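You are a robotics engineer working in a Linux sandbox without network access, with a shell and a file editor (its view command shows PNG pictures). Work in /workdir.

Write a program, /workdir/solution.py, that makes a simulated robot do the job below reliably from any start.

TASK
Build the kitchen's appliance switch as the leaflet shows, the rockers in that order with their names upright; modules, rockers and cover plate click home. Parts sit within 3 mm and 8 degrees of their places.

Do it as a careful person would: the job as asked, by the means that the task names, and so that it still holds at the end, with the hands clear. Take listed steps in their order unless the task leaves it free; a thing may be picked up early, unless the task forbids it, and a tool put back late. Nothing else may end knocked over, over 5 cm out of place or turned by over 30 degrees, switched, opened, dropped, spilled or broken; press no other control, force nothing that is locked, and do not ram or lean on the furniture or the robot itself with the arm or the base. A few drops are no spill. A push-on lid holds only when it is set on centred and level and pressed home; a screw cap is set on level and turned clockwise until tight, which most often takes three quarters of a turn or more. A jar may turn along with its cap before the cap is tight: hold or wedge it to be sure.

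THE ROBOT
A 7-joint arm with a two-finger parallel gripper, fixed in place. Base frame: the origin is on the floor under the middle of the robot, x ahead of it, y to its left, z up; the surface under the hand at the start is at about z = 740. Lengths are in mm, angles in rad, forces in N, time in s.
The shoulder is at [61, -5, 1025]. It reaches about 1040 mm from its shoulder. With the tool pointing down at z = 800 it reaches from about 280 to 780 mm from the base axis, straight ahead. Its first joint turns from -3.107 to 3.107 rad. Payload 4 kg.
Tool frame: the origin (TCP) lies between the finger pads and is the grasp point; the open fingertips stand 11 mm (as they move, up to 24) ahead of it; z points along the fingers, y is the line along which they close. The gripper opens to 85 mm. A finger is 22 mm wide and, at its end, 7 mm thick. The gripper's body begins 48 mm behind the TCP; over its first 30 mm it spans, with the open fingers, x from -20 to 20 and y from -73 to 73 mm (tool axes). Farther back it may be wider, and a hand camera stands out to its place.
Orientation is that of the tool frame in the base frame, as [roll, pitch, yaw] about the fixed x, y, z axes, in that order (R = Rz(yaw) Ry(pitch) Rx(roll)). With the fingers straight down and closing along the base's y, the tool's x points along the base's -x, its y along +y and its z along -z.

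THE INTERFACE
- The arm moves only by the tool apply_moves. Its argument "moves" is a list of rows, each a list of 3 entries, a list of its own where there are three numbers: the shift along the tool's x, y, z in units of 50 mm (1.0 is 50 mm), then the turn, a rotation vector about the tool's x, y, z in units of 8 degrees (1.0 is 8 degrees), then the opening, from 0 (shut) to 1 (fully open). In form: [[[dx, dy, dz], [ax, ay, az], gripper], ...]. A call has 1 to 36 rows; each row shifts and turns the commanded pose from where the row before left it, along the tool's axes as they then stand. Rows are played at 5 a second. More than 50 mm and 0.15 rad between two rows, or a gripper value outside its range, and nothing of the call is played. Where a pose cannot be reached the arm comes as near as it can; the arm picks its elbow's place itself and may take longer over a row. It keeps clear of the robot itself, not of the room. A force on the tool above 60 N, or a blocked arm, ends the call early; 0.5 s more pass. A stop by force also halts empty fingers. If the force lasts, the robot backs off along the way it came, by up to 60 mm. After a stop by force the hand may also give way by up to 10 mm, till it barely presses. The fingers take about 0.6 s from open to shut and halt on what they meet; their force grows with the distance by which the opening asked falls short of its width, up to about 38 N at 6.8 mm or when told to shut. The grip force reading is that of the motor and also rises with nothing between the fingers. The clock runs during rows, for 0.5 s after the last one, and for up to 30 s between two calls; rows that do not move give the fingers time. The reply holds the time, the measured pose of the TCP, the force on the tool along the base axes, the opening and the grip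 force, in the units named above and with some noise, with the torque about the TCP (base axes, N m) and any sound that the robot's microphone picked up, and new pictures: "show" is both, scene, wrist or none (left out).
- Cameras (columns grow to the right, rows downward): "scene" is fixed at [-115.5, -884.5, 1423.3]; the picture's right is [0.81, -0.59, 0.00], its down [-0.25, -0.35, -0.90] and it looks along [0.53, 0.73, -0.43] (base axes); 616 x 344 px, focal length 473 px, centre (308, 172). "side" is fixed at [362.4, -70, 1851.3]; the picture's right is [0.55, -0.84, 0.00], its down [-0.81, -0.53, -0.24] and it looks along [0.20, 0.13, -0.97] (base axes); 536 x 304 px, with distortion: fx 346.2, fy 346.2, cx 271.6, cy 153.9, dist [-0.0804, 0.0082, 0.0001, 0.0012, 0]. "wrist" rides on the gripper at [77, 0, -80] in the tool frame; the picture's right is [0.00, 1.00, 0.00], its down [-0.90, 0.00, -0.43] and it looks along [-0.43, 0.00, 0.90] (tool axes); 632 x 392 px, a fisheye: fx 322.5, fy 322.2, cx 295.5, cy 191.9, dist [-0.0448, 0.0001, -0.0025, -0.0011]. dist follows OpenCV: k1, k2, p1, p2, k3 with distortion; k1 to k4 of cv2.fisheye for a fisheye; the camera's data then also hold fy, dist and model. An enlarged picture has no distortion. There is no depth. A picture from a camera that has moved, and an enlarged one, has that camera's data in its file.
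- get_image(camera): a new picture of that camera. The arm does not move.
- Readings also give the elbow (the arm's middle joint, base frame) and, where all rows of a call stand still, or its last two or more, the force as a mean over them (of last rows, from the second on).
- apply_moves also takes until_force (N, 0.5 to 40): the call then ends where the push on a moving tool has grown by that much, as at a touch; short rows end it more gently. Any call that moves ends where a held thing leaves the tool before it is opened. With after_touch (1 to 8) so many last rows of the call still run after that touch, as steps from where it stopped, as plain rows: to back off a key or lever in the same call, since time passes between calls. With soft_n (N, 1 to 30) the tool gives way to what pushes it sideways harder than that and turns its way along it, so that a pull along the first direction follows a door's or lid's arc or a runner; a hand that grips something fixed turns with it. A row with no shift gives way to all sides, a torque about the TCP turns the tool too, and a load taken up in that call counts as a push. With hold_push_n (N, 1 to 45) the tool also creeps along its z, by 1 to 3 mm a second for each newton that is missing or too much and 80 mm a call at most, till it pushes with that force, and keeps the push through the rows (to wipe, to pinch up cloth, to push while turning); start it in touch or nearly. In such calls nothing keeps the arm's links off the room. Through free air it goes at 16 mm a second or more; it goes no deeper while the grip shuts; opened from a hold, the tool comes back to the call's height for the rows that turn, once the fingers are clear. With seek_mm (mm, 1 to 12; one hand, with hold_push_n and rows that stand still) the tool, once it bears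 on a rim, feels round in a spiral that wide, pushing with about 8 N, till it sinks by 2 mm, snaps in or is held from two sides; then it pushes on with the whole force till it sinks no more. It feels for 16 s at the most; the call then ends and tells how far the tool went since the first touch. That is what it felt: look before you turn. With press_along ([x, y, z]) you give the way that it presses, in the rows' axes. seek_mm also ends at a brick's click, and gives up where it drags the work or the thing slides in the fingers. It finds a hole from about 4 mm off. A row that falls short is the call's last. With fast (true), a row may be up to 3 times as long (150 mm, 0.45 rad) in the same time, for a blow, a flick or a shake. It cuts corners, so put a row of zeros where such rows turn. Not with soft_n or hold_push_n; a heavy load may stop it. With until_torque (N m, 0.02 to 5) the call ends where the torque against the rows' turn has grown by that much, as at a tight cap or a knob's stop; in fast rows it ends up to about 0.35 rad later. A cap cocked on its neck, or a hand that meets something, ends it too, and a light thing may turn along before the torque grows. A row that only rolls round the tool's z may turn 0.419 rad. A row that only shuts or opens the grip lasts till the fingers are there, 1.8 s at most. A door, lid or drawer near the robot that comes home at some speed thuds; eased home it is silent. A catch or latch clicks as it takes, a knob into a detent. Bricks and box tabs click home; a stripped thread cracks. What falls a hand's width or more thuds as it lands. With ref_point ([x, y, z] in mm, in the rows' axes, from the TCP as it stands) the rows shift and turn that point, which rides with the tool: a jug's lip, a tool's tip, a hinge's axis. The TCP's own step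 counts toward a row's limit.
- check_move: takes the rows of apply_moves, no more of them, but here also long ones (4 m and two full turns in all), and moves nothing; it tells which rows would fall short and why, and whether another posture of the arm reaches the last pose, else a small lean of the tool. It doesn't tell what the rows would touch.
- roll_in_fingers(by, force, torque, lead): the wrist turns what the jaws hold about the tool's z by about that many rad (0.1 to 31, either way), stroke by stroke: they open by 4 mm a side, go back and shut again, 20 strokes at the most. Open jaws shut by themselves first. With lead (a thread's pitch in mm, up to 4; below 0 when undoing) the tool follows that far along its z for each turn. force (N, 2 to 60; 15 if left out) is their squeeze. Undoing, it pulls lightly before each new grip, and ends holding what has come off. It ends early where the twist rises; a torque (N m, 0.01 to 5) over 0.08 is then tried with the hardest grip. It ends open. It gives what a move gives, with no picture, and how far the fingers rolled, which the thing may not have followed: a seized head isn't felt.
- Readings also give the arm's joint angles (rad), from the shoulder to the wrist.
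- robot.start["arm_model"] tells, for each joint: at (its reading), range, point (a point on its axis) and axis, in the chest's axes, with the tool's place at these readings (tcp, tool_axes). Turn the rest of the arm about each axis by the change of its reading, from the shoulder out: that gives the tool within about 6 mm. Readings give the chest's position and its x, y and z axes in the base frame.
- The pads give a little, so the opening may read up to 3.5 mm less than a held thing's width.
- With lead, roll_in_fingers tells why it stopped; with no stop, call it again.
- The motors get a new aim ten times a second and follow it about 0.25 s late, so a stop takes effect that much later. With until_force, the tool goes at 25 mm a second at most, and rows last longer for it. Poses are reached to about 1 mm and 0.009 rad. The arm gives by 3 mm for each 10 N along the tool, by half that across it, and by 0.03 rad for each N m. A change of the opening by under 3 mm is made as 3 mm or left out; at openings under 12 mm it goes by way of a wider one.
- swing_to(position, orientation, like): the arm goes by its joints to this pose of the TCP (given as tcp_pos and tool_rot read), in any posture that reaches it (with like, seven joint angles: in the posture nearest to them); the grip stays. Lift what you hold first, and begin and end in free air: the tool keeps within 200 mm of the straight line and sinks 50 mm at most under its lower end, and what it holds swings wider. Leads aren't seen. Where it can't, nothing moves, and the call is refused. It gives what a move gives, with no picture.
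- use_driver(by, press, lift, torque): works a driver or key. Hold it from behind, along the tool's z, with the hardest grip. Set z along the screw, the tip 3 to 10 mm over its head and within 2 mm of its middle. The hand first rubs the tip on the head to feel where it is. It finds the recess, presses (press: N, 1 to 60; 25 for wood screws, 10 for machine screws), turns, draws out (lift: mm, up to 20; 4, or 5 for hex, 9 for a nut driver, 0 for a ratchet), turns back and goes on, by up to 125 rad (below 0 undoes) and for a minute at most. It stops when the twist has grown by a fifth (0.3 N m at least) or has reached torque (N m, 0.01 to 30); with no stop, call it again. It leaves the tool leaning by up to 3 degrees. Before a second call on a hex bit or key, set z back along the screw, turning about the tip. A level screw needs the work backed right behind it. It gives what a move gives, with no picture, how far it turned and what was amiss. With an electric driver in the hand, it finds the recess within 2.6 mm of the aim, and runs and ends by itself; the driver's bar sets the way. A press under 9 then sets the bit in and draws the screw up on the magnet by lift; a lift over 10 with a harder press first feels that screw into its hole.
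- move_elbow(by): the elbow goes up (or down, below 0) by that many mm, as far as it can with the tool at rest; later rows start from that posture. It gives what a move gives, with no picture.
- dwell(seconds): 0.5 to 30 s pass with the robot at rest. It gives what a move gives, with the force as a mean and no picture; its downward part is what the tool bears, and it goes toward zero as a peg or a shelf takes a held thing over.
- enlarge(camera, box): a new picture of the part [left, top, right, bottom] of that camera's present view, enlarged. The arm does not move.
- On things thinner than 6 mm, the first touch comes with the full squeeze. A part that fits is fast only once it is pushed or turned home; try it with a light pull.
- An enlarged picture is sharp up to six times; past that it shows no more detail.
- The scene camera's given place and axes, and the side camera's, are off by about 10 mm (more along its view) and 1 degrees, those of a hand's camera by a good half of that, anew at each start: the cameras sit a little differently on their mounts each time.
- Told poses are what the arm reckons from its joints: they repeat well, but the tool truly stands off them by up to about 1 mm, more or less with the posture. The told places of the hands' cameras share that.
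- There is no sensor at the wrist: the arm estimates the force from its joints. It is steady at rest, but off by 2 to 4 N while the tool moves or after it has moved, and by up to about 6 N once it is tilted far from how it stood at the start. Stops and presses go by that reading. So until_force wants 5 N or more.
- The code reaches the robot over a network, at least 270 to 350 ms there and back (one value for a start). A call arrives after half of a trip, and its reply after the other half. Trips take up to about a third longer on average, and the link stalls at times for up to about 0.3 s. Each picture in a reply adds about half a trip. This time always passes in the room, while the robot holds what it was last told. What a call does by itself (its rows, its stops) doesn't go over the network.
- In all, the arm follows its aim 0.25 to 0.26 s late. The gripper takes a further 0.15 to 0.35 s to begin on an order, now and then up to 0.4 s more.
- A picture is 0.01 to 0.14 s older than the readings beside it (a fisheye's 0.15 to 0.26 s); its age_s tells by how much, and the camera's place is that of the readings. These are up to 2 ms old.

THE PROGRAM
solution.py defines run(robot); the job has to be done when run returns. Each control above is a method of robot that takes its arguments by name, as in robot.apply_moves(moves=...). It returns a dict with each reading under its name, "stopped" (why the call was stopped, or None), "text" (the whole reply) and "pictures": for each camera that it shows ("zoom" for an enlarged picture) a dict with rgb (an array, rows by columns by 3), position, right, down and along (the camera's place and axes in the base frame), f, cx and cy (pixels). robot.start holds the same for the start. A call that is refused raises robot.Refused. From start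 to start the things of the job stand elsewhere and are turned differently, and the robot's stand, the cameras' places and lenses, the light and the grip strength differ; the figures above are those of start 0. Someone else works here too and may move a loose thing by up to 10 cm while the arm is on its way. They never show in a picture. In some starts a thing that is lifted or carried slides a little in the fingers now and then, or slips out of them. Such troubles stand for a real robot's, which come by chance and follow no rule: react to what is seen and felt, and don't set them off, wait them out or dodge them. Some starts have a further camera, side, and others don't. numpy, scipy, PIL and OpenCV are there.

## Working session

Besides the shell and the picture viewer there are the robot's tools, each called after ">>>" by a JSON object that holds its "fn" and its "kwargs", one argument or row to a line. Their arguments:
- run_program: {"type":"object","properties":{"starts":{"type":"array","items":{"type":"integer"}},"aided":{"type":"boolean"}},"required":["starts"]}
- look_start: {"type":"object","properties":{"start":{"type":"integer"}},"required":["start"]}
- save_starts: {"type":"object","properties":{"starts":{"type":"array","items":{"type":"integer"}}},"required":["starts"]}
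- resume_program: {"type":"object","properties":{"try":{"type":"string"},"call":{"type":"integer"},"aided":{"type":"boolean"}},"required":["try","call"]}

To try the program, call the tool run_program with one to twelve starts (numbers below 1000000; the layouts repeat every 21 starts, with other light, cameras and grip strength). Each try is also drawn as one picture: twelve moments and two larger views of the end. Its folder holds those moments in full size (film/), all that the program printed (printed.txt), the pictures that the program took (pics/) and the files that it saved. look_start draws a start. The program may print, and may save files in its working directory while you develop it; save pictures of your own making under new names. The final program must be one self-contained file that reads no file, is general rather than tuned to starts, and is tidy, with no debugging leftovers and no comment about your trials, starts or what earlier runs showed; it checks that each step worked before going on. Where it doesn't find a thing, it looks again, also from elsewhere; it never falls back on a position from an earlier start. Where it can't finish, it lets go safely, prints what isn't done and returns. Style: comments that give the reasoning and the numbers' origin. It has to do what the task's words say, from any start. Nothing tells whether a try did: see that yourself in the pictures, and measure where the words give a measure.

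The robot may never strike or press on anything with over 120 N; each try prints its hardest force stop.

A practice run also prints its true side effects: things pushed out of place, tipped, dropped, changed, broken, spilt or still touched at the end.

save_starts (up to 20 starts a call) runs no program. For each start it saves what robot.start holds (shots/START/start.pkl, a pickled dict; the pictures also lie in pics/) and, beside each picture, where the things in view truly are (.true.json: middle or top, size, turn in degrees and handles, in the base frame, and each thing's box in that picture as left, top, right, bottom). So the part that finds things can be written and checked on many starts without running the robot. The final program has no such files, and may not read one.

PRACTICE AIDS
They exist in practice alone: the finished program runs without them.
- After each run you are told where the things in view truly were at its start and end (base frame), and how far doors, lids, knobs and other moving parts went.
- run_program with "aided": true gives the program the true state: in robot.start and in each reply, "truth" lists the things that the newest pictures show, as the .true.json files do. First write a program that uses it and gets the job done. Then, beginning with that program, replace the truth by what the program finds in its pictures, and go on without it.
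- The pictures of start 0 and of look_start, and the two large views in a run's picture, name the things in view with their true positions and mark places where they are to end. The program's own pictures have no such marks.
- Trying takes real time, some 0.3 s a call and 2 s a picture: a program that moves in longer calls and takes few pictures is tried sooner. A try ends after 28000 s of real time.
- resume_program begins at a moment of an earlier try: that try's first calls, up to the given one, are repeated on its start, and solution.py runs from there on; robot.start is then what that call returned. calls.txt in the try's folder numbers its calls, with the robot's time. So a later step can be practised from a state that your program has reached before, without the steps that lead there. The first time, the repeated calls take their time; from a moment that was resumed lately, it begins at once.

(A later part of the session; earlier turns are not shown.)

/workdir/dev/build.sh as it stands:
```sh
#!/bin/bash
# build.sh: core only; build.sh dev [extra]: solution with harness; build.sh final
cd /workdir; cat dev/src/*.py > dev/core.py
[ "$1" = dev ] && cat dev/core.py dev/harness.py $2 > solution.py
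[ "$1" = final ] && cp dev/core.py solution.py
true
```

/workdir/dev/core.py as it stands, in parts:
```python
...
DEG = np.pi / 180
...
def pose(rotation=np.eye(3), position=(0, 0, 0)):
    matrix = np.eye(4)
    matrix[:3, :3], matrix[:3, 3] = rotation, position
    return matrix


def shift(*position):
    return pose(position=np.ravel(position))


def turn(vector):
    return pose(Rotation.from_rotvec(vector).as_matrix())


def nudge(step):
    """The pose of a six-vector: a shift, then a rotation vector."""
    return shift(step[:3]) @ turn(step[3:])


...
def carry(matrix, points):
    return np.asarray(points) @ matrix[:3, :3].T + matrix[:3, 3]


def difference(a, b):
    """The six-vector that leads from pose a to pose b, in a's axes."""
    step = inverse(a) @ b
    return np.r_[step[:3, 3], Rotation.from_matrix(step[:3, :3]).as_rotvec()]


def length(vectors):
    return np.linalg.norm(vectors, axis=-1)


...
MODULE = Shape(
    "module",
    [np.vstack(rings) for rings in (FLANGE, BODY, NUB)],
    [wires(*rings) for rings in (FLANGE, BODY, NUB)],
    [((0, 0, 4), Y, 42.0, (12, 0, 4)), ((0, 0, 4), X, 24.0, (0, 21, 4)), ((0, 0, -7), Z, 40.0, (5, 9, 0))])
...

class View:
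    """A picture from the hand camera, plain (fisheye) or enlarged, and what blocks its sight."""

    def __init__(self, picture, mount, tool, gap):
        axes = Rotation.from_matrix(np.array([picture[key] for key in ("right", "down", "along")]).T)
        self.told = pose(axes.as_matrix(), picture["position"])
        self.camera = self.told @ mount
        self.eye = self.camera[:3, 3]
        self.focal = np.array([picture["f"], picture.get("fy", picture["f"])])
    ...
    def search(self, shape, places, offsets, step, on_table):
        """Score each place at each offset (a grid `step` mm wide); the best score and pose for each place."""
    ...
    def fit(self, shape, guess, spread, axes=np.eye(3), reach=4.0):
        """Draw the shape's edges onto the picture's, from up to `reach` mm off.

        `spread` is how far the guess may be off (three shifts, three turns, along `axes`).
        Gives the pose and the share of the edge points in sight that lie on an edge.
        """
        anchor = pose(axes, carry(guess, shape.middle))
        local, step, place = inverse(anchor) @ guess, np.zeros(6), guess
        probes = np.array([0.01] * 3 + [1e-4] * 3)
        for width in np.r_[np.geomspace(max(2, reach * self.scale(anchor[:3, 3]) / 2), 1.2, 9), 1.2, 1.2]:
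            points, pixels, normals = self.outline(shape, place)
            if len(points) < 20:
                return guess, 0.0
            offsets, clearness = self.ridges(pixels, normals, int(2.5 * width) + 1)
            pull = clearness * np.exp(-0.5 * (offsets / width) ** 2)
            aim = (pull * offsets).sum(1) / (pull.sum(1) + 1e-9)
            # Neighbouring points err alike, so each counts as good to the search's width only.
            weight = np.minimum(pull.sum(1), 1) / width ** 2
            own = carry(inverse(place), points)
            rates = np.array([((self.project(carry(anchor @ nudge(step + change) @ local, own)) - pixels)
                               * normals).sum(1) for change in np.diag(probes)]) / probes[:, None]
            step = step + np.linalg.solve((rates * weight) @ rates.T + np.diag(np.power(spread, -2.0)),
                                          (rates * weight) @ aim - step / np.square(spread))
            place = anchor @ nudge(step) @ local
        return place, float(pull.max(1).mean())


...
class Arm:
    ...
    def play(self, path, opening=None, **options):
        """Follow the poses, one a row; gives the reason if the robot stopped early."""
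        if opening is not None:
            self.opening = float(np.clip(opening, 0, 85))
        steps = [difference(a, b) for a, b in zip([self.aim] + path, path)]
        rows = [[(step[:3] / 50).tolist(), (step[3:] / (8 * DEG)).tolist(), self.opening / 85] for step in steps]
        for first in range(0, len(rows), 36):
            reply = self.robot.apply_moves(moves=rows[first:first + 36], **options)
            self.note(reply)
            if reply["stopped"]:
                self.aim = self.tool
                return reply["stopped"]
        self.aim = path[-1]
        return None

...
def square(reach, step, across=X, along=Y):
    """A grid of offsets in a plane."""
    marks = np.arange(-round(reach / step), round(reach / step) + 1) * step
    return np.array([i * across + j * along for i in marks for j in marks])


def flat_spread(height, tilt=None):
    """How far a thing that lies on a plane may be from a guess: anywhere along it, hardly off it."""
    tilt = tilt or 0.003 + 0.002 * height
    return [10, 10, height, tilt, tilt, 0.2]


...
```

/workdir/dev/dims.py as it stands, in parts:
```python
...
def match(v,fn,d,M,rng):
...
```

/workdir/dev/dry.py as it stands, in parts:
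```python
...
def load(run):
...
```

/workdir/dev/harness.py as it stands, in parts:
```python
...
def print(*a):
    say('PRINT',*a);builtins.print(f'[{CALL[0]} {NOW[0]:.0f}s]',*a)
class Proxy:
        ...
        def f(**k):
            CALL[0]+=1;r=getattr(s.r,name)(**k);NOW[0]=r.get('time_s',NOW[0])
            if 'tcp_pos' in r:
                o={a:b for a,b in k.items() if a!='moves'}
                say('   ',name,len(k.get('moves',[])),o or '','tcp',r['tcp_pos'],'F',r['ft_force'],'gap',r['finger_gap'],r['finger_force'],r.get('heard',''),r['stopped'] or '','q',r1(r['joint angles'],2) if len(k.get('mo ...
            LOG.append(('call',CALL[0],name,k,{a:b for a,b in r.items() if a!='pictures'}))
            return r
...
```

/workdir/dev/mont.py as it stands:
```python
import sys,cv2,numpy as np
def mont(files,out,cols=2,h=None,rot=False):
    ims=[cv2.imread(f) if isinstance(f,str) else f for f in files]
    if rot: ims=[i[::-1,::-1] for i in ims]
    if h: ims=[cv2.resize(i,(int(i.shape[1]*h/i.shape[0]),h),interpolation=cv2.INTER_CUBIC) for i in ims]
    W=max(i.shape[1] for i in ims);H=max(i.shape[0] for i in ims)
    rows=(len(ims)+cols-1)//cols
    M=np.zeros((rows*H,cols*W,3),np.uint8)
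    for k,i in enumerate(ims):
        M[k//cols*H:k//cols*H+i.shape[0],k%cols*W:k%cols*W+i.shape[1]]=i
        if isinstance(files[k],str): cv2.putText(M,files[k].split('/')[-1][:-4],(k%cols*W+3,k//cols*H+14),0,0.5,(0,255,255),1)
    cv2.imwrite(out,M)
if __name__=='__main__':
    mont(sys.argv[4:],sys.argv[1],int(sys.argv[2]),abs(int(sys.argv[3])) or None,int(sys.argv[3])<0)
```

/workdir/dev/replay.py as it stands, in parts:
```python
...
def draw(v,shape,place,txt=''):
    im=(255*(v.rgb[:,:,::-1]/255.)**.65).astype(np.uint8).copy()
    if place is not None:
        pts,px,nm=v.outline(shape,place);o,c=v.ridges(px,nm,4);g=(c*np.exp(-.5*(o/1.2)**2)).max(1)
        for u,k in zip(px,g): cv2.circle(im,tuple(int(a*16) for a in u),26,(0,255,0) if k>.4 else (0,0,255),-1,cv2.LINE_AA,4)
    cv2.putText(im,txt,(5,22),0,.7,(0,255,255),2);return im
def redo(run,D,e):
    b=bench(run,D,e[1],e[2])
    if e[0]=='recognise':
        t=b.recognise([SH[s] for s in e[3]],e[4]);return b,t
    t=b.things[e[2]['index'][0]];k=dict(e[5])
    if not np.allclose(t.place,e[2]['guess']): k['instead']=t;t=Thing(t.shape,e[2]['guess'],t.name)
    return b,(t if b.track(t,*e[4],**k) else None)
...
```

>>> {"fn": "run_program", "kwargs": {
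  "starts": [0,1]
}}

```text
start 0: the program ran to its end; ended at 1008 s after 604 calls; force stops 0; side effects: none; picture: runs/010_start0/film.png
truly, at the start (base frame, mm): grid frame middle [480.0, 233.0, 744.0], turned -173.0 degrees; switch module middle [573.0, 418.0, 752.0], turned -108.0 degrees; switch module middle [878.0, 377.0, 752.0], turned -47.0 degrees; switch module middle [653.0, 314.0, 752.0], turned -33.0 degrees; switch module middle [748.0, 223.0, 752.0], turned -82.0 degrees; switch module middle [714.0, 570.0, 752.0], turned -51.0 degrees; red hob rocker middle [598.0, -104.0, 746.0], turned 101.0 degrees; orange oven rocker middle [555.0, 52.0, 746.0], turned 160.0 degrees; blue fridge rocker middle [681.0, -341.0, 746.0], turned -13.0 degrees; green washer rocker middle [480.0, 13.0, 746.0], turned 112.0 degrees; yellow hood rocker middle [795.0, 103.0, 746.0], turned -156.0 degrees; steel cover plate middle [623.0, -169.0, 750.0], turned 2.0 degrees
truly, at the end (base frame, mm): grid frame middle [650.0, 80.0, 796.0], turned 90.0 degrees; switch module middle [650.0, 105.0, 794.0], turned -90.0 degrees; switch module middle [650.0, 55.0, 794.0], turned -90.0 degrees; switch module middle [650.0, 80.0, 794.0], turned -90.0 degrees; switch module middle [650.0, 130.0, 794.0], turned -90.0 degrees; switch module middle [650.0, 30.0, 794.0], turned -90.0 degrees; red hob rocker middle [650.0, 130.0, 815.0], turned -90.0 degrees; orange oven rocker middle [650.0, 105.0, 815.0], turned -90.0 degrees; blue fridge rocker middle [650.0, 80.0, 815.0], turned -90.0 degrees; green washer rocker middle [650.0, 55.0, 815.0], turned -90.0 degrees; yellow hood rocker middle [650.0, 30.0, 815.0], turned -90.0 degrees; steel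 cover plate middle [650.0, 80.0, 802.0], turned 90.0 degrees; appliance switch leaflet middle [942.0, 89.0, 873.0], turned -89.0 degrees
[144 272s] Trying again: the arm did not get there (stopped in row 5: the held thing left the tool; the commanded pose is now the measured one).
calls 604 t 1007.4 cpu 97

start 1: the program ran to its end; ended at 633 s after 364 calls; force stops 0; side effects: none; picture: runs/010_start1/film.png
truly, at the start (base frame, mm): grid frame middle [819.0, -1.0, 744.0], turned -94.0 degrees; switch module middle [460.0, 76.0, 752.0], turned 40.0 degrees; switch module middle [544.0, -92.0, 752.0], turned -123.0 degrees; switch module middle [486.0, 318.0, 752.0], turned 81.0 degrees; switch module middle [558.0, -11.0, 752.0], turned -29.0 degrees; switch module middle [481.0, 158.0, 752.0], turned 36.0 degrees; red hob rocker middle [523.0, 419.0, 746.0], turned -10.0 degrees; orange oven rocker middle [468.0, 528.0, 746.0], turned -34.0 degrees; blue fridge rocker middle [742.0, 286.0, 746.0], turned -155.0 degrees; green washer rocker middle [285.0, 548.0, 746.0], turned -25.0 degrees; yellow hood rocker middle [475.0, 599.0, 746.0], turned 86.0 degrees; steel cover plate middle [697.0, 525.0, 750.0], turned -80.0 degrees; appliance switch leaflet middle [308.0, 251.0, 873.0], turned 91.0 degrees
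truly, at the end (base frame, mm): grid frame middle [600.0, 271.0, 796.0], turned -90.0 degrees; switch module middle [600.0, 271.0, 794.0], turned -90.0 degrees; switch module middle [601.0, 40.0, 760.0], turned -139.0 degrees; switch module middle [600.0, 246.0, 794.0], turned 90.0 degrees; switch module middle [600.0, 296.0, 794.0], turned -90.0 degrees; switch module middle [600.0, 221.0, 794.0], turned 90.0 degrees; red hob rocker middle [523.0, 419.0, 746.0], turned -10.0 degrees; orange oven rocker middle [468.0, 528.0, 746.0], turned -34.0 degrees; blue fridge rocker middle [742.0, 286.0, 746.0], turned -155.0 degrees; green washer rocker middle [285.0, 548.0, 746.0], turned -25.0 degrees; yellow hood rocker middle [475.0, 599.0, 746.0], turned 86.0 degrees; steel cover plate middle [697.0, 525.0, 750.0], turned -80.0 degrees
[356 618s] Trying again: there is no free way there.
[357 621s] Trying again: there is no free way there.
[358 622s] Trying again: there is no free way there.
[359 624s] Trying again: there is no free way there.
[360 626s] Trying again: there is no free way there.
[361 628s] Trying again: there is no free way there.
[362 629s] Trying again: there is no free way there.
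[363 631s] Trying again: there is no free way there.
[364 633s] Not done: the module could not be mounted.
calls 364 t 632.7 cpu 85
```

```bash
cd /workdir; cat > dev/log.py <<'E'
"""log.py RUN from to : compact log"""
import sys,re
a,b=int(sys.argv[2]),int(sys.argv[3])
for l in open(f'runs/{sys.argv[1]}/dev.txt'):
    m=re.match(r'\[ *(\d+) +([\d.]+)\]\s+(.*)',l)
    if m and a<=int(m[1])<=b:
        t=m[3].replace('apply_moves','mv').replace("'",'').replace(', ',',').replace('np.float64','');t=re.sub(r'stopped in row (\d+): the force on the tool changed.*?( q|$)',r'TOUCH\1\2',t);t=re.sub(r' q *$','',t)
        if len(sys.argv)<5 or re.search(sys.argv[4],t): print(m[1],m[2].split('.')[0],t[:175])
E
python3 dev/log.py 010_start0 0 999 "> (mount|press|take)|PRINT|hold_push" | head -90 | cut -c1-130
```

```text
51 112 > mount [frame,box]
51 112 > take [frame]
72 149 > mount [module,frame]
72 149 > take [module]
88 178 > take [module]
105 208 > take [module]
126 240 > press [module]
132 248 mv 8 {hold_push_n: 15} tcp [651.7,129.7,838.3] F [-4.3,-0.7,14.6] gap 0.0 31.3   q [0.38,0.89,0.35,1.18,-0.3,1.11,1.56]
133 251 mv 8 {hold_push_n: 25} tcp [651.3,129.4,837.6] F [-7.1,-1.4,24.1] gap 0.0 27.8 snap  q [0.38,0.89,0.34,1.18,-0.3,1.1,1.56]
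134 252 > mount [module,frame]
134 252 > take [module]
144 272 PRINT Trying again: the arm did not get there (stopped in row 5: the held thing left the tool; the commanded pose is now t
145 273 > take [module]
162 300 > take [module]
178 329 > take [module]
199 362 > press [module]
206 371 mv 8 {hold_push_n: 15} tcp [650.3,106.6,838.5] F [-2.1,-0.4,14.0] gap 0.0 28.1   q [0.2,0.87,0.05,1.2,-0.05,1.07,1.44]
207 374 mv 8 {hold_push_n: 25} tcp [650.2,106.5,837.4] F [-7.9,-1.2,24.2] gap 0.0 27.6 snap  q [0.2,0.87,0.05,1.2,-0.05,1.07,1.44]
208 375 > mount [module,frame]
208 375 > take [module]
224 405 > take [module]
255 450 > press [module]
263 461 mv 8 {hold_push_n: 15} tcp [651.2,80.9,838.6] F [-3.7,-1.2,15.1] gap 0.0 28.2   q [0.16,0.86,0.06,1.2,-0.05,1.07,-1.68]
264 464 mv 8 {hold_push_n: 25} tcp [650.8,80.6,837.3] F [-7.1,-1.3,24.6] gap 0.0 27.8 snap  q [0.17,0.86,0.06,1.21,-0.05,1.07,-1.6
265 465 > mount [module,frame]
265 465 > take [module]
279 493 > take [module]
295 521 > take [module]
313 550 > press [module]
318 558 mv 8 {hold_push_n: 15} tcp [651.1,56.1,838.6] F [-4.3,-1.6,14.9] gap 0.0 28.0   q [0.16,0.86,0.14,1.23,-0.12,1.06,-1.58]
319 561 mv 8 {hold_push_n: 25} tcp [651.1,56.1,838.5] F [-7.2,-1.1,25.1] gap 0.0 28.0   q [0.16,0.86,0.14,1.23,-0.12,1.06,-1.58]
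320 563 mv 8 {hold_push_n: 35} tcp [650.8,56.2,837.3] F [-12.5,-0.5,34.8] gap 0.0 27.9 snap  q [0.17,0.86,0.14,1.23,-0.12,1.05,-1.
321 565 > mount [module,frame]
321 565 > take [module]
338 588 > take [module]
354 622 > take [module]
374 654 > press [module]
380 663 mv 8 {hold_push_n: 15} tcp [651.0,31.1,838.6] F [-1.5,0.0,14.5] gap 0.0 27.7   q [0.19,0.86,0.29,1.24,-0.25,1.07,1.69]
381 665 mv 8 {hold_push_n: 25} tcp [651.1,31.2,838.5] F [-5.5,-0.1,25.0] gap 0.0 28.4   q [0.19,0.86,0.28,1.24,-0.24,1.07,1.69]
382 668 mv 8 {hold_push_n: 35} tcp [650.5,30.6,837.5] F [-12.2,-0.1,33.9] gap 0.0 27.7 snap  q [0.19,0.86,0.28,1.24,-0.24,1.06,1.6
383 669 > mount [red rocker,frame]
383 669 > take [red rocker]
402 701 > press [red rocker]
410 713 mv 8 {hold_push_n: 15} tcp [651.3,130.5,845.7] F [-3.3,-1.8,14.5] gap 0.0 27.9   q [0.36,0.88,0.3,1.17,-0.25,1.12,-1.62]
411 715 mv 8 {hold_push_n: 25} tcp [651.3,130.5,845.5] F [-5.8,-1.6,24.4] gap 0.0 28.3   q [0.36,0.88,0.3,1.17,-0.25,1.12,-1.61]
412 718 mv 8 {hold_push_n: 35} tcp [650.7,130.2,844.4] F [-10.2,-1.3,36.1] gap 0.0 28.1 snap  q [0.36,0.88,0.3,1.17,-0.26,1.12,-1.
413 719 > mount [orange rocker,frame]
413 719 > take [orange rocker]
437 755 > press [orange rocker]
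442 763 mv 8 {hold_push_n: 15} tcp [650.0,106.1,845.5] F [-4.7,-1.6,14.6] gap 0.0 27.9   q [0.06,0.88,-0.25,1.18,0.22,1.11,1.26]
443 766 mv 8 {hold_push_n: 25} tcp [650.1,106.2,845.3] F [-8.5,-2.5,24.9] gap 0.0 28.2   q [0.06,0.88,-0.25,1.18,0.22,1.1,1.26]
444 768 mv 8 {hold_push_n: 35} tcp [649.8,106.0,844.4] F [-11.5,-3.1,34.4] gap 0.0 28.1 snap  q [0.06,0.88,-0.25,1.18,0.22,1.1,1.2
445 769 > mount [blue rocker,frame]
445 769 > take [blue rocker]
468 803 > press [blue rocker]
476 815 mv 8 {hold_push_n: 15} tcp [650.6,80.8,845.5] F [-3.8,-2.7,15.0] gap 0.0 28.2   q [0.35,0.88,0.46,1.22,-0.39,1.13,-1.44]
477 817 mv 8 {hold_push_n: 25} tcp [650.7,80.9,845.3] F [-7.7,-3.4,25.6] gap 0.0 27.9   q [0.35,0.88,0.46,1.22,-0.39,1.12,-1.44]
478 820 mv 8 {hold_push_n: 35} tcp [650.3,80.7,844.4] F [-12.4,-1.0,34.9] gap 0.0 28.2 snap  q [0.35,0.88,0.46,1.22,-0.39,1.12,-1.
479 821 > mount [green rocker,frame]
479 821 > take [green rocker]
499 853 > press [green rocker]
503 859 mv 8 {hold_push_n: 15} tcp [651.1,56.1,845.6] F [-3.9,-1.9,14.7] gap 0.0 27.8   q [-0.1,0.89,-0.4,1.2,0.34,1.11,1.27]
504 862 mv 8 {hold_push_n: 25} tcp [650.4,56.0,844.4] F [-7.1,-4.4,24.1] gap 0.0 27.6 snap  q [-0.1,0.89,-0.4,1.21,0.34,1.1,1.27]
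505 863 > mount [yellow rocker,frame]
505 863 > take [yellow rocker]
521 889 > take [yellow rocker]
558 936 > press [yellow rocker]
566 947 mv 8 {hold_push_n: 15} tcp [647.0,28.0,844.5] F [-3.2,-0.2,14.4] gap 0.0 28.1   q [-0.0,0.84,-0.09,1.25,0.07,1.05,1.48]
567 950 mv 8 {hold_push_n: 25} tcp [647.1,28.0,844.4] F [-7.1,-0.5,24.9] gap 0.0 28.0   q [-0.01,0.84,-0.09,1.25,0.07,1.05,1.48]
568 952 mv 8 {hold_push_n: 35} tcp [647.2,28.0,844.3] F [-11.4,-0.7,35.6] gap 0.0 27.5   q [-0.01,0.84,-0.09,1.25,0.07,1.05,1.48]
569 955 mv 8 {hold_push_n: 45} tcp [647.2,28.0,844.3] F [-15.1,-1.0,44.7] gap 0.0 27.2   q [-0.01,0.84,-0.1,1.25,0.07,1.04,1.48]
570 956 > mount [cover,box]
570 956 > take [cover]
594 992 > press [cover]
602 1003 mv 8 {hold_push_n: 15} tcp [651.5,80.1,835.5] F [-1.7,-1.4,15.5] gap 38.8 2.5   q [0.09,0.87,-0.1,1.21,0.08,1.06,1.39]
603 1006 mv 8 {hold_push_n: 25} tcp [651.3,80.0,834.7] F [-5.6,-3.1,24.4] gap 36.5 7.9 snap  q [0.08,0.87,-0.1,1.21,0.08,1.06,1.39
```

View /workdir/runs/010_start0/film.png

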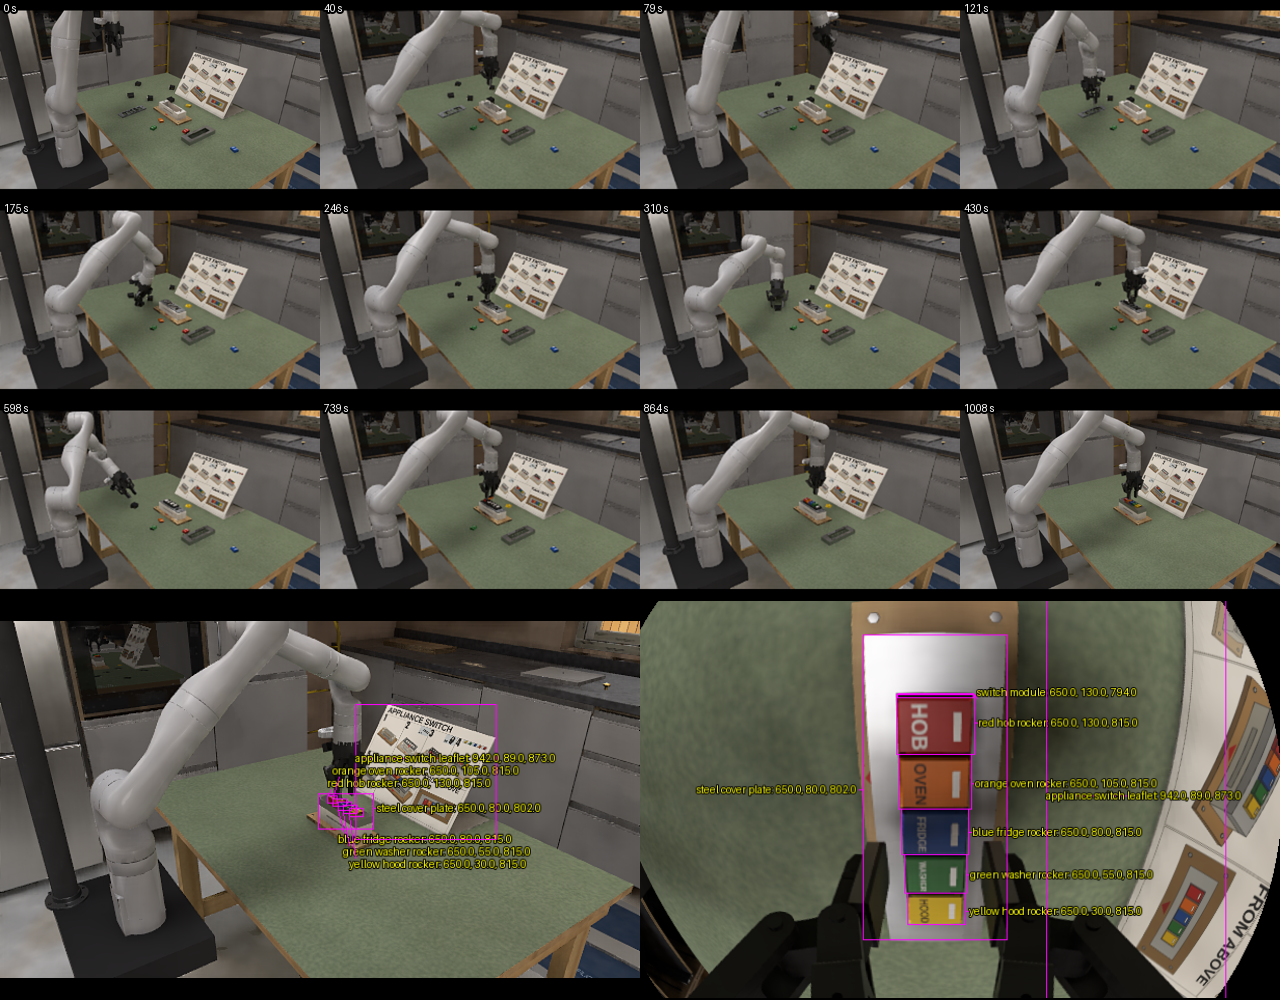

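```bash
cd /workdir; python3 dev/log.py 010_start0 134 147 | cut -c1-150; echo; python3 dev/log.py 010_start0 528 566| cut -c1-125
```

```text
134 252 mv 3  tcp [650.2,129.6,890.4] F [1.6,0.5,-1.0] gap 0.0 30.9  
134 252 > mount [module,frame]
134 252 relocation module (cost,(0.97),w,42.0,lean,45) 0.23
134 252 > take [module]
135 257 mv 18  tcp [638.4,324.8,823.1] F [1.2,0.8,-0.3] gap 55.5 0.1   q [1.36,1.33,1.26,1.3,-0.57,0.82,-1.05]
136 261 move_elbow 0 {by: 200} tcp [638.7,324.2,823.3] F [1.8,1.4,-1.9] gap 55.5 0.1  
137 261 scan 14 -> 14 0.2
138 261 track module True moved [0.33,-0.03,-1.0] [-0.0,0.8,0.1] 0.74 0.43
139 264 mv 2  tcp [639.5,323.4,808.5] F [-0.3,-1.4,0.7] gap 55.5 0.1  
140 266 mv 9 {until_force: 8} tcp [639.4,323.3,762.9] F [0.9,0.2,1.9] gap 55.5 0.1   q [1.0,1.12,0.33,1.27,0.69,0.78,-1.94]
141 268 mv 1  tcp [639.2,323.2,763.3] F [0.8,-0.5,1.5] gap 42.2 37.2  
142 269 mv 1  tcp [638.8,322.9,788.0] F [1.0,0.2,1.0] gap 42.2 37.6  
142 269 > park []
143 269 track module True moved [-2.81,1.27,-0.71] [-0.1,-5.5,-0.3] 0.57 0.39
144 272 mv 19  tcp [631.1,314.7,841.0] F [0.0,-1.5,1.0] gap 3.0 3.1  stopped in row 5: the held thing left the tool; the commanded pose is now the mea
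144 272 PRINT Trying again: the arm did not get there (stopped in row 5: the held thing left the tool; the commanded pose is now the measured one).
144 272 > free_hand []
145 273 mv 2  tcp [631.3,315.0,881.5] F [1.5,0.3,0.1] gap 0.0 30.0  
145 273 relocation module (cost,(0.2),w,42.0,lean,0) 0.19
145 273 > take [module]
146 278 mv 16  tcp [574.1,429.6,825.4] F [1.5,-0.9,-1.8] gap 56.6 0.0   q [0.54,1.13,-0.51,0.78,0.47,1.33,0.36]

528 900 mv 1  tcp [520.7,240.3,790.7] F [2.5,1.3,-1.5] gap 30.0 37.6  
528 900 > set_in [frame]
529 904 mv 12  tcp [649.4,30.2,857.7] F [1.9,0.0,-2.4] gap 30.0 37.9   q [-0.01,0.83,-0.1,1.22,0.08,1.09,1.48]
530 904 track yellow rocker True moved [-0.09,-0.28,-0.24] [-0.1,-0.0,0.1] 0.8 0.47
531 904 track frame True moved [2.21,-3.39,0.2] [0.0,-0.0,-0.0] 0.96 0.47
532 907 mv 1  tcp [645.3,28.4,852.9] F [3.0,-0.3,-0.4] gap 30.0 37.8  
533 908 mv 1  tcp [647.4,28.3,854.7] F [2.1,-0.7,-0.5] gap 30.0 38.3  
534 909 mv 1  tcp [646.1,28.9,852.5] F [1.4,-0.2,-4.0] gap 30.0 37.3  
535 910 mv 1  tcp [647.5,28.2,854.6] F [0.1,-0.2,-1.6] gap 30.0 37.5  
536 911 mv 1  tcp [646.7,29.1,853.8] F [0.8,1.0,-0.5] gap 30.0 37.9  
537 912 mv 3 {until_force: 8} tcp [646.8,29.1,841.5] F [0.9,-1.6,-0.9] gap 30.0 38.5  
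538 913 mv 1  tcp [647.1,28.4,842.0] F [2.5,-1.3,0.9] gap 30.0 37.8  
539 914 mv 1  tcp [647.2,28.9,842.0] F [2.9,-0.6,-2.4] gap 30.0 37.6  
540 915 mv 1  tcp [647.2,28.9,842.3] F [2.8,-0.6,-2.4] gap 30.0 38.0  
541 916 mv 1  tcp [646.1,28.4,841.7] F [2.3,1.1,-1.4] gap 30.0 37.5  
542 918 mv 4 {until_force: 9} tcp [647.0,28.4,839.9] F [2.3,-2.3,0.0] gap 30.0 37.7  TOUCH4
543 919 mv 1  tcp [646.3,28.3,857.8] F [2.3,0.7,-1.4] gap 30.0 37.8  
544 919 track yellow rocker True moved [-0.47,0.2,1.27] [-0.0,0.0,0.0] 0.79 0.51
545 919 track frame True moved [0.16,-0.21,-0.71] [0.0,0.0,-0.2] 0.86 0.47
546 922 mv 1  tcp [645.5,28.2,852.2] F [2.4,-1.8,-1.4] gap 30.0 38.0  
547 923 mv 1  tcp [647.1,28.7,854.1] F [0.5,-1.8,-1.2] gap 30.0 37.7  
548 924 mv 1  tcp [646.1,29.3,852.1] F [1.3,-0.3,-0.8] gap 30.0 37.5  
549 925 mv 1  tcp [646.4,27.8,853.5] F [0.0,1.0,-1.0] gap 30.0 37.9  
550 926 mv 1  tcp [647.1,28.7,852.6] F [2.6,-0.7,-0.5] gap 30.0 38.2  
551 927 mv 3 {until_force: 8} tcp [646.4,29.1,840.7] F [2.3,-1.2,-3.1] gap 30.0 37.5  
552 928 mv 1  tcp [646.1,28.2,841.5] F [2.3,0.0,-0.6] gap 30.0 37.8  
553 929 mv 1  tcp [646.9,29.1,841.5] F [0.6,-1.0,-2.1] gap 30.0 37.1  
554 930 mv 1  tcp [646.5,28.2,841.9] F [2.2,-1.6,-0.6] gap 30.0 37.8  
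555 931 mv 1  tcp [646.5,28.5,840.4] F [3.2,-0.4,-0.5] gap 30.0 38.5  
556 933 mv 5 {until_force: 9} tcp [649.1,30.0,835.5] F [2.6,1.4,-2.7] gap 30.0 37.9 snap TOUCH5
557 935 mv 1  tcp [646.7,28.5,835.8] F [2.7,1.6,0.1] gap 44.1 0.0  
558 936 mv 1  tcp [647.1,28.8,857.9] F [0.7,-1.0,-0.6] gap 44.1 0.0  
558 936 > press [yellow rocker]
559 938 mv 1  tcp [646.3,29.0,851.9] F [3.3,0.8,-0.6] gap 0.0 30.7  
560 939 mv 1  tcp [646.4,28.7,849.6] F [2.5,0.0,0.8] gap 0.0 31.0  
561 940 mv 1  tcp [646.5,28.7,849.9] F [2.4,0.0,0.8] gap 0.0 30.3  
562 941 mv 1  tcp [647.3,28.3,849.6] F [1.9,-1.7,-1.1] gap 0.0 30.6  
563 942 mv 1  tcp [647.3,28.2,849.5] F [1.9,-1.7,-1.3] gap 0.0 30.2  
564 943 mv 1  tcp [645.5,27.8,850.0] F [2.6,0.7,-2.2] gap 0.0 30.4  
565 945 mv 6 {until_force: 6} tcp [646.0,27.8,844.8] F [1.9,-0.6,-1.8] gap 0.0 30.7  TOUCH6
566 947 mv 8 {hold_push_n: 15} tcp [647.0,28.0,844.5] F [-3.2,-0.2,14.4] gap 0.0 28.1   q [-0.0,0.84,-0.09,1.25,0.07,1.05,1.4
```

```bash
cd /workdir; python3 dev/log.py 010_start1 335 357 | cut -c1-150; python3 dev/log.py 010_start1 0 999 "track" | awk '{printf "%s:%s:%s ", $1,$4,$(NF-1)} END{print ""}' | sed 's/module/m/g;s/frame/f/g'
```

```text
335 577 mv 1  tcp [600.5,295.8,842.7] F [0.2,-0.3,1.6] gap 0.0 39.3  
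336 579 mv 5 {until_force: 6} tcp [600.4,296.0,839.3] F [-0.4,-0.4,1.7] gap 0.0 39.6  TOUCH5
337 581 mv 8 {hold_push_n: 15} tcp [600.6,296.0,839.0] F [-4.0,-2.3,15.1] gap 0.0 39.0   q [0.55,0.91,0.12,1.1,-0.11,1.13,1.14]
338 583 mv 8 {hold_push_n: 25} tcp [600.6,295.7,837.7] F [-8.8,-5.1,24.6] gap 0.0 39.0 snap  q [0.55,0.91,0.12,1.1,-0.11,1.13,1.14]
339 586 mv 3  tcp [600.1,295.9,890.1] F [-0.4,-0.2,0.8] gap 0.0 39.7  
339 586 > mount [module,frame]
339 586 relocation module (cost,(0.97),w,42.0,lean,45) 0.2
339 586 > take [module]
340 590 mv 11  tcp [553.7,-75.3,824.4] F [0.2,0.4,-0.5] gap 56.3 0.0   q [0.39,1.1,0.5,1.14,0.18,1.45,0.88]
341 591 move_elbow 0 {by: 200} tcp [554.1,-75.2,824.3] F [-0.1,0.2,-0.7] gap 56.3 0.0  
342 591 scan 14 -> 14 0.18
343 591 track module True moved [2.23,0.11,-2.86] [-0.3,0.0,-0.2] 0.77 0.43
344 594 mv 2  tcp [552.6,-77.6,811.9] F [0.7,0.7,0.3] gap 56.3 0.1  
345 597 mv 9 {until_force: 8} tcp [552.3,-77.7,766.7] F [0.1,0.7,0.9] gap 56.3 0.1   q [0.23,1.16,0.14,1.14,0.44,1.43,0.65]
346 599 mv 1  tcp [552.5,-77.8,767.3] F [0.2,0.6,1.1] gap 41.9 49.1  
347 600 mv 2  tcp [552.3,-77.2,792.1] F [1.1,0.8,-1.5] gap 41.9 47.8  
347 600 > park []
348 600 track module True moved [-2.02,0.79,0.2] [0.8,0.1,0.1] 0.71 0.41
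349 606 mv 18  tcp [589.4,30.4,802.4] F [-1.8,-0.5,4.3] gap 41.9 48.9   q [-0.82,0.96,-0.81,2.05,0.01,-0.06,1.07]
350 610 move_elbow 0 {by: 200} tcp [589.2,30.4,802.2] F [-1.5,-0.1,2.2] gap 41.9 48.6  
351 610 track module True moved [-0.44,0.32,-0.33] [1.2,-1.4,0.3] 0.68 0.43
352 613 mv 1  tcp [589.4,29.9,789.6] F [-1.9,-0.1,2.0] gap 41.9 48.5  
353 614 mv 5 {until_force: 6} tcp [589.9,30.5,777.4] F [-1.7,-0.6,6.2] gap 41.9 48.7  
354 616 mv 1  tcp [589.4,30.1,775.3] F [-1.8,-0.5,1.9] gap 56.8 0.1  
355 617 mv 3  tcp [589.2,29.7,835.5] F [-2.4,-1.1,3.5] gap 56.8 0.1  
356 617 track module True moved [-1.6,0.26,0.11] [0.0,-0.1,0.4] 0.8 0.46
356 617 > take [module]
356 617 PRINT Trying again: there is no free way there.
356 617 > free_hand []
357 620 mv 2  tcp [589.3,30.6,875.4] F [-1.6,-0.4,2.1] gap 56.8 0.0  
357 620 > take [module]
357 620 PRINT Trying again: there is no free way there.
357 620 > free_hand []
26:box:0.94 28:box:0.82 30:box:0.95 59:f:0.69 64:f:0.83 66:f:0.83 71:f:0.73 74:f:0.78 80:f:0.77 81:box:0.9 97:m:0.79 102:m:0.8 104:m:0.72 109:m:0.82 112:m:0.76 117:m:0.75 119:m:0.68 124:m:0.82 128:m:0.77 133:m:0.8 136:m:0.8 141:m:0.73 144:m:0.75 150:m:0.69 151:f:0.7 174:m:0.7 179:m:0.73 181:m:0.74 186:m:0.71 189:m:0.76 195:m:0.71 196:f:0.72 217:m:0.79 222:m:0.72 224:m:0.73 229:m:0.81 233:m:0.85 238:m:0.79 241:m:0.72 246:m:0.76 249:m:0.71 255:m:0.69 256:f:0.8 283:m:0.83 288:m:0.73 290:m:0.69 295:m:0.84 298:m:0.74 303:m:0.75 306:m:0.69 311:m:0.79 314:m:0.72 320:m:0.7 321:f:0.79 343:m:0.77 348:m:0.71 351:m:0.68 356:m:0.8 
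```

```bash
cd /workdir; python3 - <<'E'
import sys;sys.path.insert(0,'dev')
from replay import *
D=pickle.load(open('runs/010_start1/log.pkl','rb'))
for e in D['log']:
    if e[0]=='call' and e[1] in(347,349,350,355,357,363): print(e[1],np.round(e[4]['joint angles'],2),e[4]['elbow'],e[4]['text'][:150] if e[1]==350 else '')
run='runs/010_start0';D=pickle.load(open(run+'/log.pkl','rb'));ims=[]
for e in D['log']:
    if e[0]=='track' and e[1] in(138,143,531):
        b,t=redo(run,D,e);th=b.things[e[2]['index'][0]];ims.append(draw(b.last,th.shape,th.place,str(e[1])))
mont(ims,'dev/a.png',3,560)
# tracking error of the tool against the commanded pose
for run in('010_start0','010_start1'):
  D=pickle.load(open(f'runs/{run}/log.pkl','rb'));P=lambda r:pose(Rotation.from_euler('xyz',r['tool_rot']).as_matrix(),r['tcp_pos']);aim=P(D['start']);ok=True;out={}
  for e in D['log']:
    if e[0]=='call' and e[2]=='apply_moves':
        k,r=e[3],e[4];a0=aim
        for d,a,g in k['moves']: aim=aim@nudge(np.r_[np.array(d)*50,np.array(a)*8*DEG])
        if r['stopped'] or 'hold_push_n' in k: aim=None
        if aim is None: aim=P(r);chain=[];out.setdefault('x',[]);continue
        d=length(aim[:3,3]-a0[:3,3]);kind='feel' if 'until_force' in k else 'tiny' if d<3 else 'short' if d<30 else 'long'
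        err=P(r)[:3,3]-aim[:3,3]
        if length(err)<4: out.setdefault(kind,[]).append(np.r_[err,length(difference(aim,P(r))[3:])*1e3])
        else: aim=P(r)
  for k,v in out.items():
    if v: print(run,k,len(v),'mean',np.mean(v,0).round(2),'sd',np.std(v,0).round(2))
E
```

```text
347 [0.23 1.12 0.14 1.14 0.44 1.46 0.67] [428.9, 80.8, 1209.1] 
349 [-0.82  0.96 -0.81  2.05  0.01 -0.06  1.07] [290.0, -254.9, 1268.9] 
350 [-0.44  0.78 -0.23  2.06  1.36 -0.45 -0.45] [322.8, -129.0, 1327.0] time_s: 610.9
tcp_pos: [589.2, 30.4, 802.2]
tool_rot: [-3.119, -0.728, 0.677]
ft_force: [-1.5, -0.1, 2.2]
moment: [0.07, 0.09, -0.14]
finger_gap: 41.9
355 [-0.48  0.71 -0.27  2.05  1.53 -0.46 -0.64] [298.2, -132.2, 1346.1] 
357 [-0.47  0.61 -0.25  2.03  1.72 -0.49 -0.89] [270.1, -112.9, 1371.0] 
363 [-0.3   0.21 -0.    1.66  2.36 -0.98 -1.82] [141.9, -31.0, 1436.0] 
010_start0 long 62 mean [-0.03  0.12 -0.04  4.64] sd [0.91 0.58 0.76 2.32]
010_start0 short 97 mean [-0.07  0.12 -0.18  5.11] sd [0.93 0.5  0.68 2.71]
010_start0 feel 41 mean [-0.09  0.15 -0.23  5.67] sd [1.01 0.46 1.04 2.44]
010_start0 tiny 169 mean [ 0.    0.04 -0.02  5.35] sd [0.98 0.53 0.67 2.71]
010_start1 long 56 mean [-0.06 -0.01  0.51  3.61] sd [0.68 0.62 0.86 1.94]
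010_start1 short 59 mean [0.06 0.11 0.02 4.85] sd [0.73 0.66 0.75 1.96]
010_start1 feel 25 mean [0.3  0.28 0.6  5.2 ] sd [0.63 0.61 1.31 1.94]
010_start1 tiny 76 mean [0.22 0.09 0.29 4.97] sd [0.65 0.5  0.86 2.71]
```

View /workdir/dev/a.png

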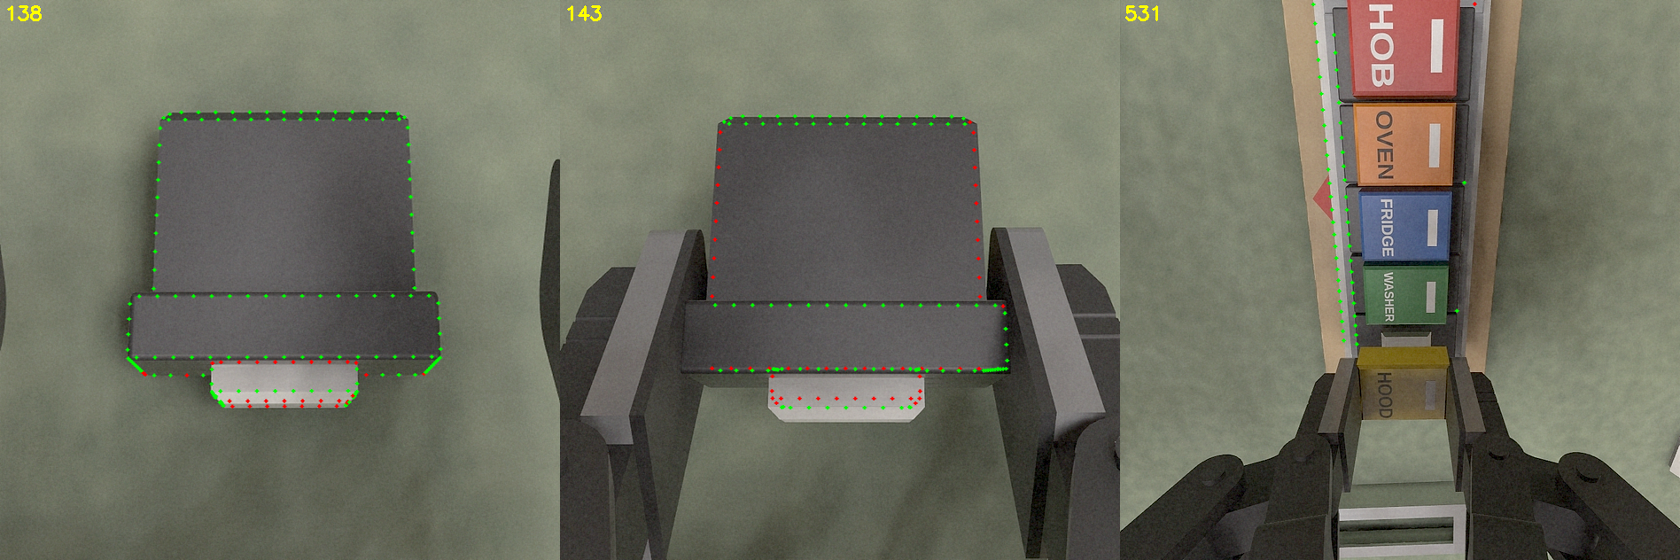

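```bash
cd /workdir; cat > dev/t_hand.py <<'E'
import sys;sys.path.insert(0,'dev')
from replay import *
run='runs/'+sys.argv[1];D=pickle.load(open(run+'/log.pkl','rb'));ims=[];want=[int(a) for a in sys.argv[2:]]
for e in D['log']:
    if e[0]=='track' and e[2]['held'] is not None and e[2]['index'][0]==e[2]['held'] and (e[1] in want or not want):
        b,t=redo(run,D,e);v=b.last;th=b.held;g=e[2]['guess'];T=e[2]['tool'];ax=T[:3,[2,0,1]];mid=carry(g,th.shape.middle);res=[]
        own=v.fit(th.shape,th.place,flat_spread(.5,.015),ax,1)[1]
        for a in np.arange(-20,21,5)*DEG:
            for o in square(3,3,ax[:,0],ax[:,1]):
                res.append(v.fit(th.shape,shift(mid+o)@turn(a*ax[:,2])@shift(-mid)@g,flat_spread(.5,.015),ax,3))
        res.sort(key=lambda r:-r[1]);f=lambda p:np.round(np.r_[(carry(p,th.shape.middle)-mid)@T[:3,:3],Rotation.from_matrix(p[:3,:3]@g[:3,:3].T).as_rotvec()@T[:3,1]/DEG],1).tolist()
        print(e[1],th.name[:3],'got',f(th.place),round(own,2),'best',f(res[0][0]),round(res[0][1],2),flush=True)
        ims.append(draw(v,th.shape,res[0][0],str(e[1])))
mont(ims[:8],'dev/a.png',4,460)
E
python3 dev/t_hand.py 010_start0 143 97 99 171 173 233 235 347 | cut -c1-120;  python3 dev/log.py 010_start0 0 999 "track" | awk '{printf "%s:%s:%s ", $1,substr($4,1,1),$(NF-1)} END{print ""}'
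```

```text
97 mod got [-0.8, 0.1, 1.1, -0.4] 0.79 best [-1.0, 0.2, 0.7, -1.7] 0.81
143 mod got [-1.1, -1.3, 1.9, 5.5] 0.63 best [0.7, -1.1, -2.4, -0.4] 0.75
173 mod got [-0.2, 0.1, 2.6, 5.2] 0.6 best [0.7, 0.1, -0.1, 2.3] 0.66
18:b:0.93 20:b:0.88 22:b:0.94 54:f:0.78 60:f:0.77 61:b:0.94 75:m:0.72 80:m:0.64 83:m:0.67 88:m:0.69 92:m:0.73 97:m:0.8 100:m:0.81 105:m:0.77 109:m:0.66 115:m:0.62 116:f:0.8 138:m:0.74 143:m:0.57 149:m:0.66 154:m:0.64 157:m:0.67 162:m:0.66 165:m:0.75 170:m:0.65 173:m:0.58 178:m:0.75 182:m:0.67 188:m:0.64 189:f:0.79 211:m:0.71 216:m:0.61 219:m:0.72 224:m:0.83 228:m:0.68 234:m:0.63 235:f:0.81 244:m:0.63 245:f:0.81 268:m:0.75 279:m:0.77 282:m:0.74 287:m:0.7 290:m:0.76 295:m:0.75 299:m:0.75 305:m:0.65 306:f:0.74 324:m:0.61 329:m:0.6 331:m:0.68 336:m:0.43 341:m:0.71 346:m:0.77 349:m:0.8 354:m:0.83 358:m:0.69 364:m:0.59 365:f:0.76 386:r:0.92 393:r:0.84 394:f:0.98 416:o:0.89 423:o:0.86 424:f:0.86 448:b:0.93 454:b:0.9 455:f:0.87 482:g:0.8 488:g:0.82 489:f:0.86 508:y:0.84 513:y:0.85 516:y:0.9 521:y:0.9 524:y:0.87 530:y:0.8 531:f:0.96 544:y:0.79 545:f:0.86 574:c:0.98 580:c:0.88 581:b:0.94 
```

View /workdir/dev/a.png

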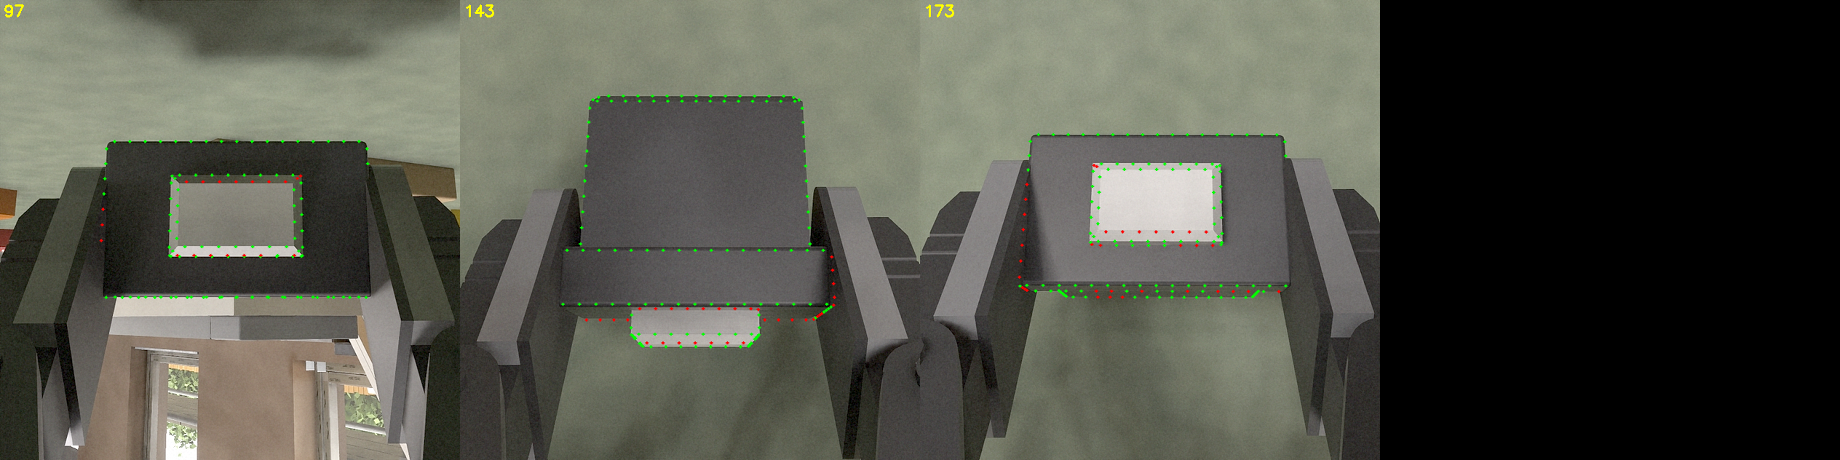

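```bash
cd /workdir; python3 - <<'E'
def sub(f,a,b,n=1):
    s=open(f).read();assert s.count(a)>=1,(f,a);open(f,'w').write(s.replace(a,b) if n==0 else s.replace(a,b,n))
f='dev/src/30_view.py'
sub(f,"""            # Neighbouring points err alike, so each counts as good to the search's width only.
            weight = np.minimum(pull.sum(1), 1) / width ** 2
""","""            # In a wide search whole edges err alike, so the guess must count for more there.
            weight = np.minimum(pull.sum(1), 1) / width ** POWER
""")
sub(f,"class View:","POWER = 4\nclass View:")
E
dev/build.sh; cat > dev/t_track.py <<'E'
"""dense-search 'truth' for logged tracks of loose parts -> dev/tracks_RUN.pkl"""
import sys;sys.path.insert(0,'dev')
from replay import *
import core
run='runs/'+sys.argv[1];D=pickle.load(open(run+'/log.pkl','rb'));out={}
rng=np.random.default_rng(0)
for e in D['log']:
    if e[0]=='track' and e[3]=='module':
        b,t=redo(run,D,e);v=b.last;th=b.things[e[2]['index'][0]];g=e[2]['guess'];held=e[2]['held']==e[2]['index'][0]
        ax=e[2]['tool'][:3,[2,0,1]] if held else np.eye(3);sp=flat_spread(.5,.015) if held else flat_spread(1)
        best=v.fit(th.shape,th.place,sp,ax,1)
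        for i in range(50):
            core.POWER=rng.choice([2,4]);base=best[0] if i%2 else g;mid=carry(base,th.shape.middle);o=ax[:,:2]@rng.normal(0,2,2)
            r=v.fit(th.shape,shift(mid+o)@turn(rng.normal(0,.07)*ax[:,2])@shift(-mid)@base,sp,ax,rng.choice([.8,1.5,3]))
            if r[1]>best[1]: best=r
        out[e[1]]=best
pickle.dump(out,open(f'dev/tracks_{sys.argv[1]}.pkl','wb'))
E
export OMP_NUM_THREADS=1 OPENBLAS_NUM_THREADS=1; time (python3 dev/t_track.py 010_start0 & python3 dev/t_track.py 010_start1; wait)
cat > dev/t_track2.py <<'E'
import sys,time;sys.path.insert(0,'dev')
from replay import *
import core
for a in sys.argv[1:]: exec(a,core.__dict__)
bad=[];E=[];t0=time.time()
for r in('010_start0','010_start1'):
    run='runs/'+r;D=pickle.load(open(run+'/log.pkl','rb'));T=pickle.load(open(f'dev/tracks_{r}.pkl','rb'))
    for e in D['log']:
        if e[0]=='track' and e[1] in T:
            b,t=redo(run,D,e);p=T[e[1]][0]
            d=99 if t is None else length(carry(p,MODULE.corners)-carry(t.place,MODULE.corners)).max();E.append(d)
            if d>1.5: bad.append(f"{r[-1]}:{e[1]}{'h' if e[2]['held'] is not None else ''}:{d:.1f}")
print(sys.argv[1:],len(E),'median',np.median(E).round(2),'>1:',sum(np.array(E)>1),' '.join(bad),round((time.time()-t0)/len(E),2))
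E
python3 dev/t_track2.py POWER=2 & python3 dev/t_track2.py POWER=4; wait;  python3 dev/t_track2.py POWER=3
```

```text
['POWER=4'] 91 median 0.14 >1: 8 0:170h:10.7 0:219h:1.6 0:329h:1.6 0:336:99.0 1:351h:3.6 0.44
['POWER=2'] 91 median 0.12 >1: 9 0:143h:6.9 0:173h:3.6 0:219h:1.9 0:336:99.0 1:306h:2.6 0.44
['POWER=3'] 91 median 0.13 >1: 8 0:170h:10.7 0:173h:3.5 0:219h:1.8 0:336:99.0 0.45
real	3m3.899s
user	6m1.026s
sys	0m3.745s
```

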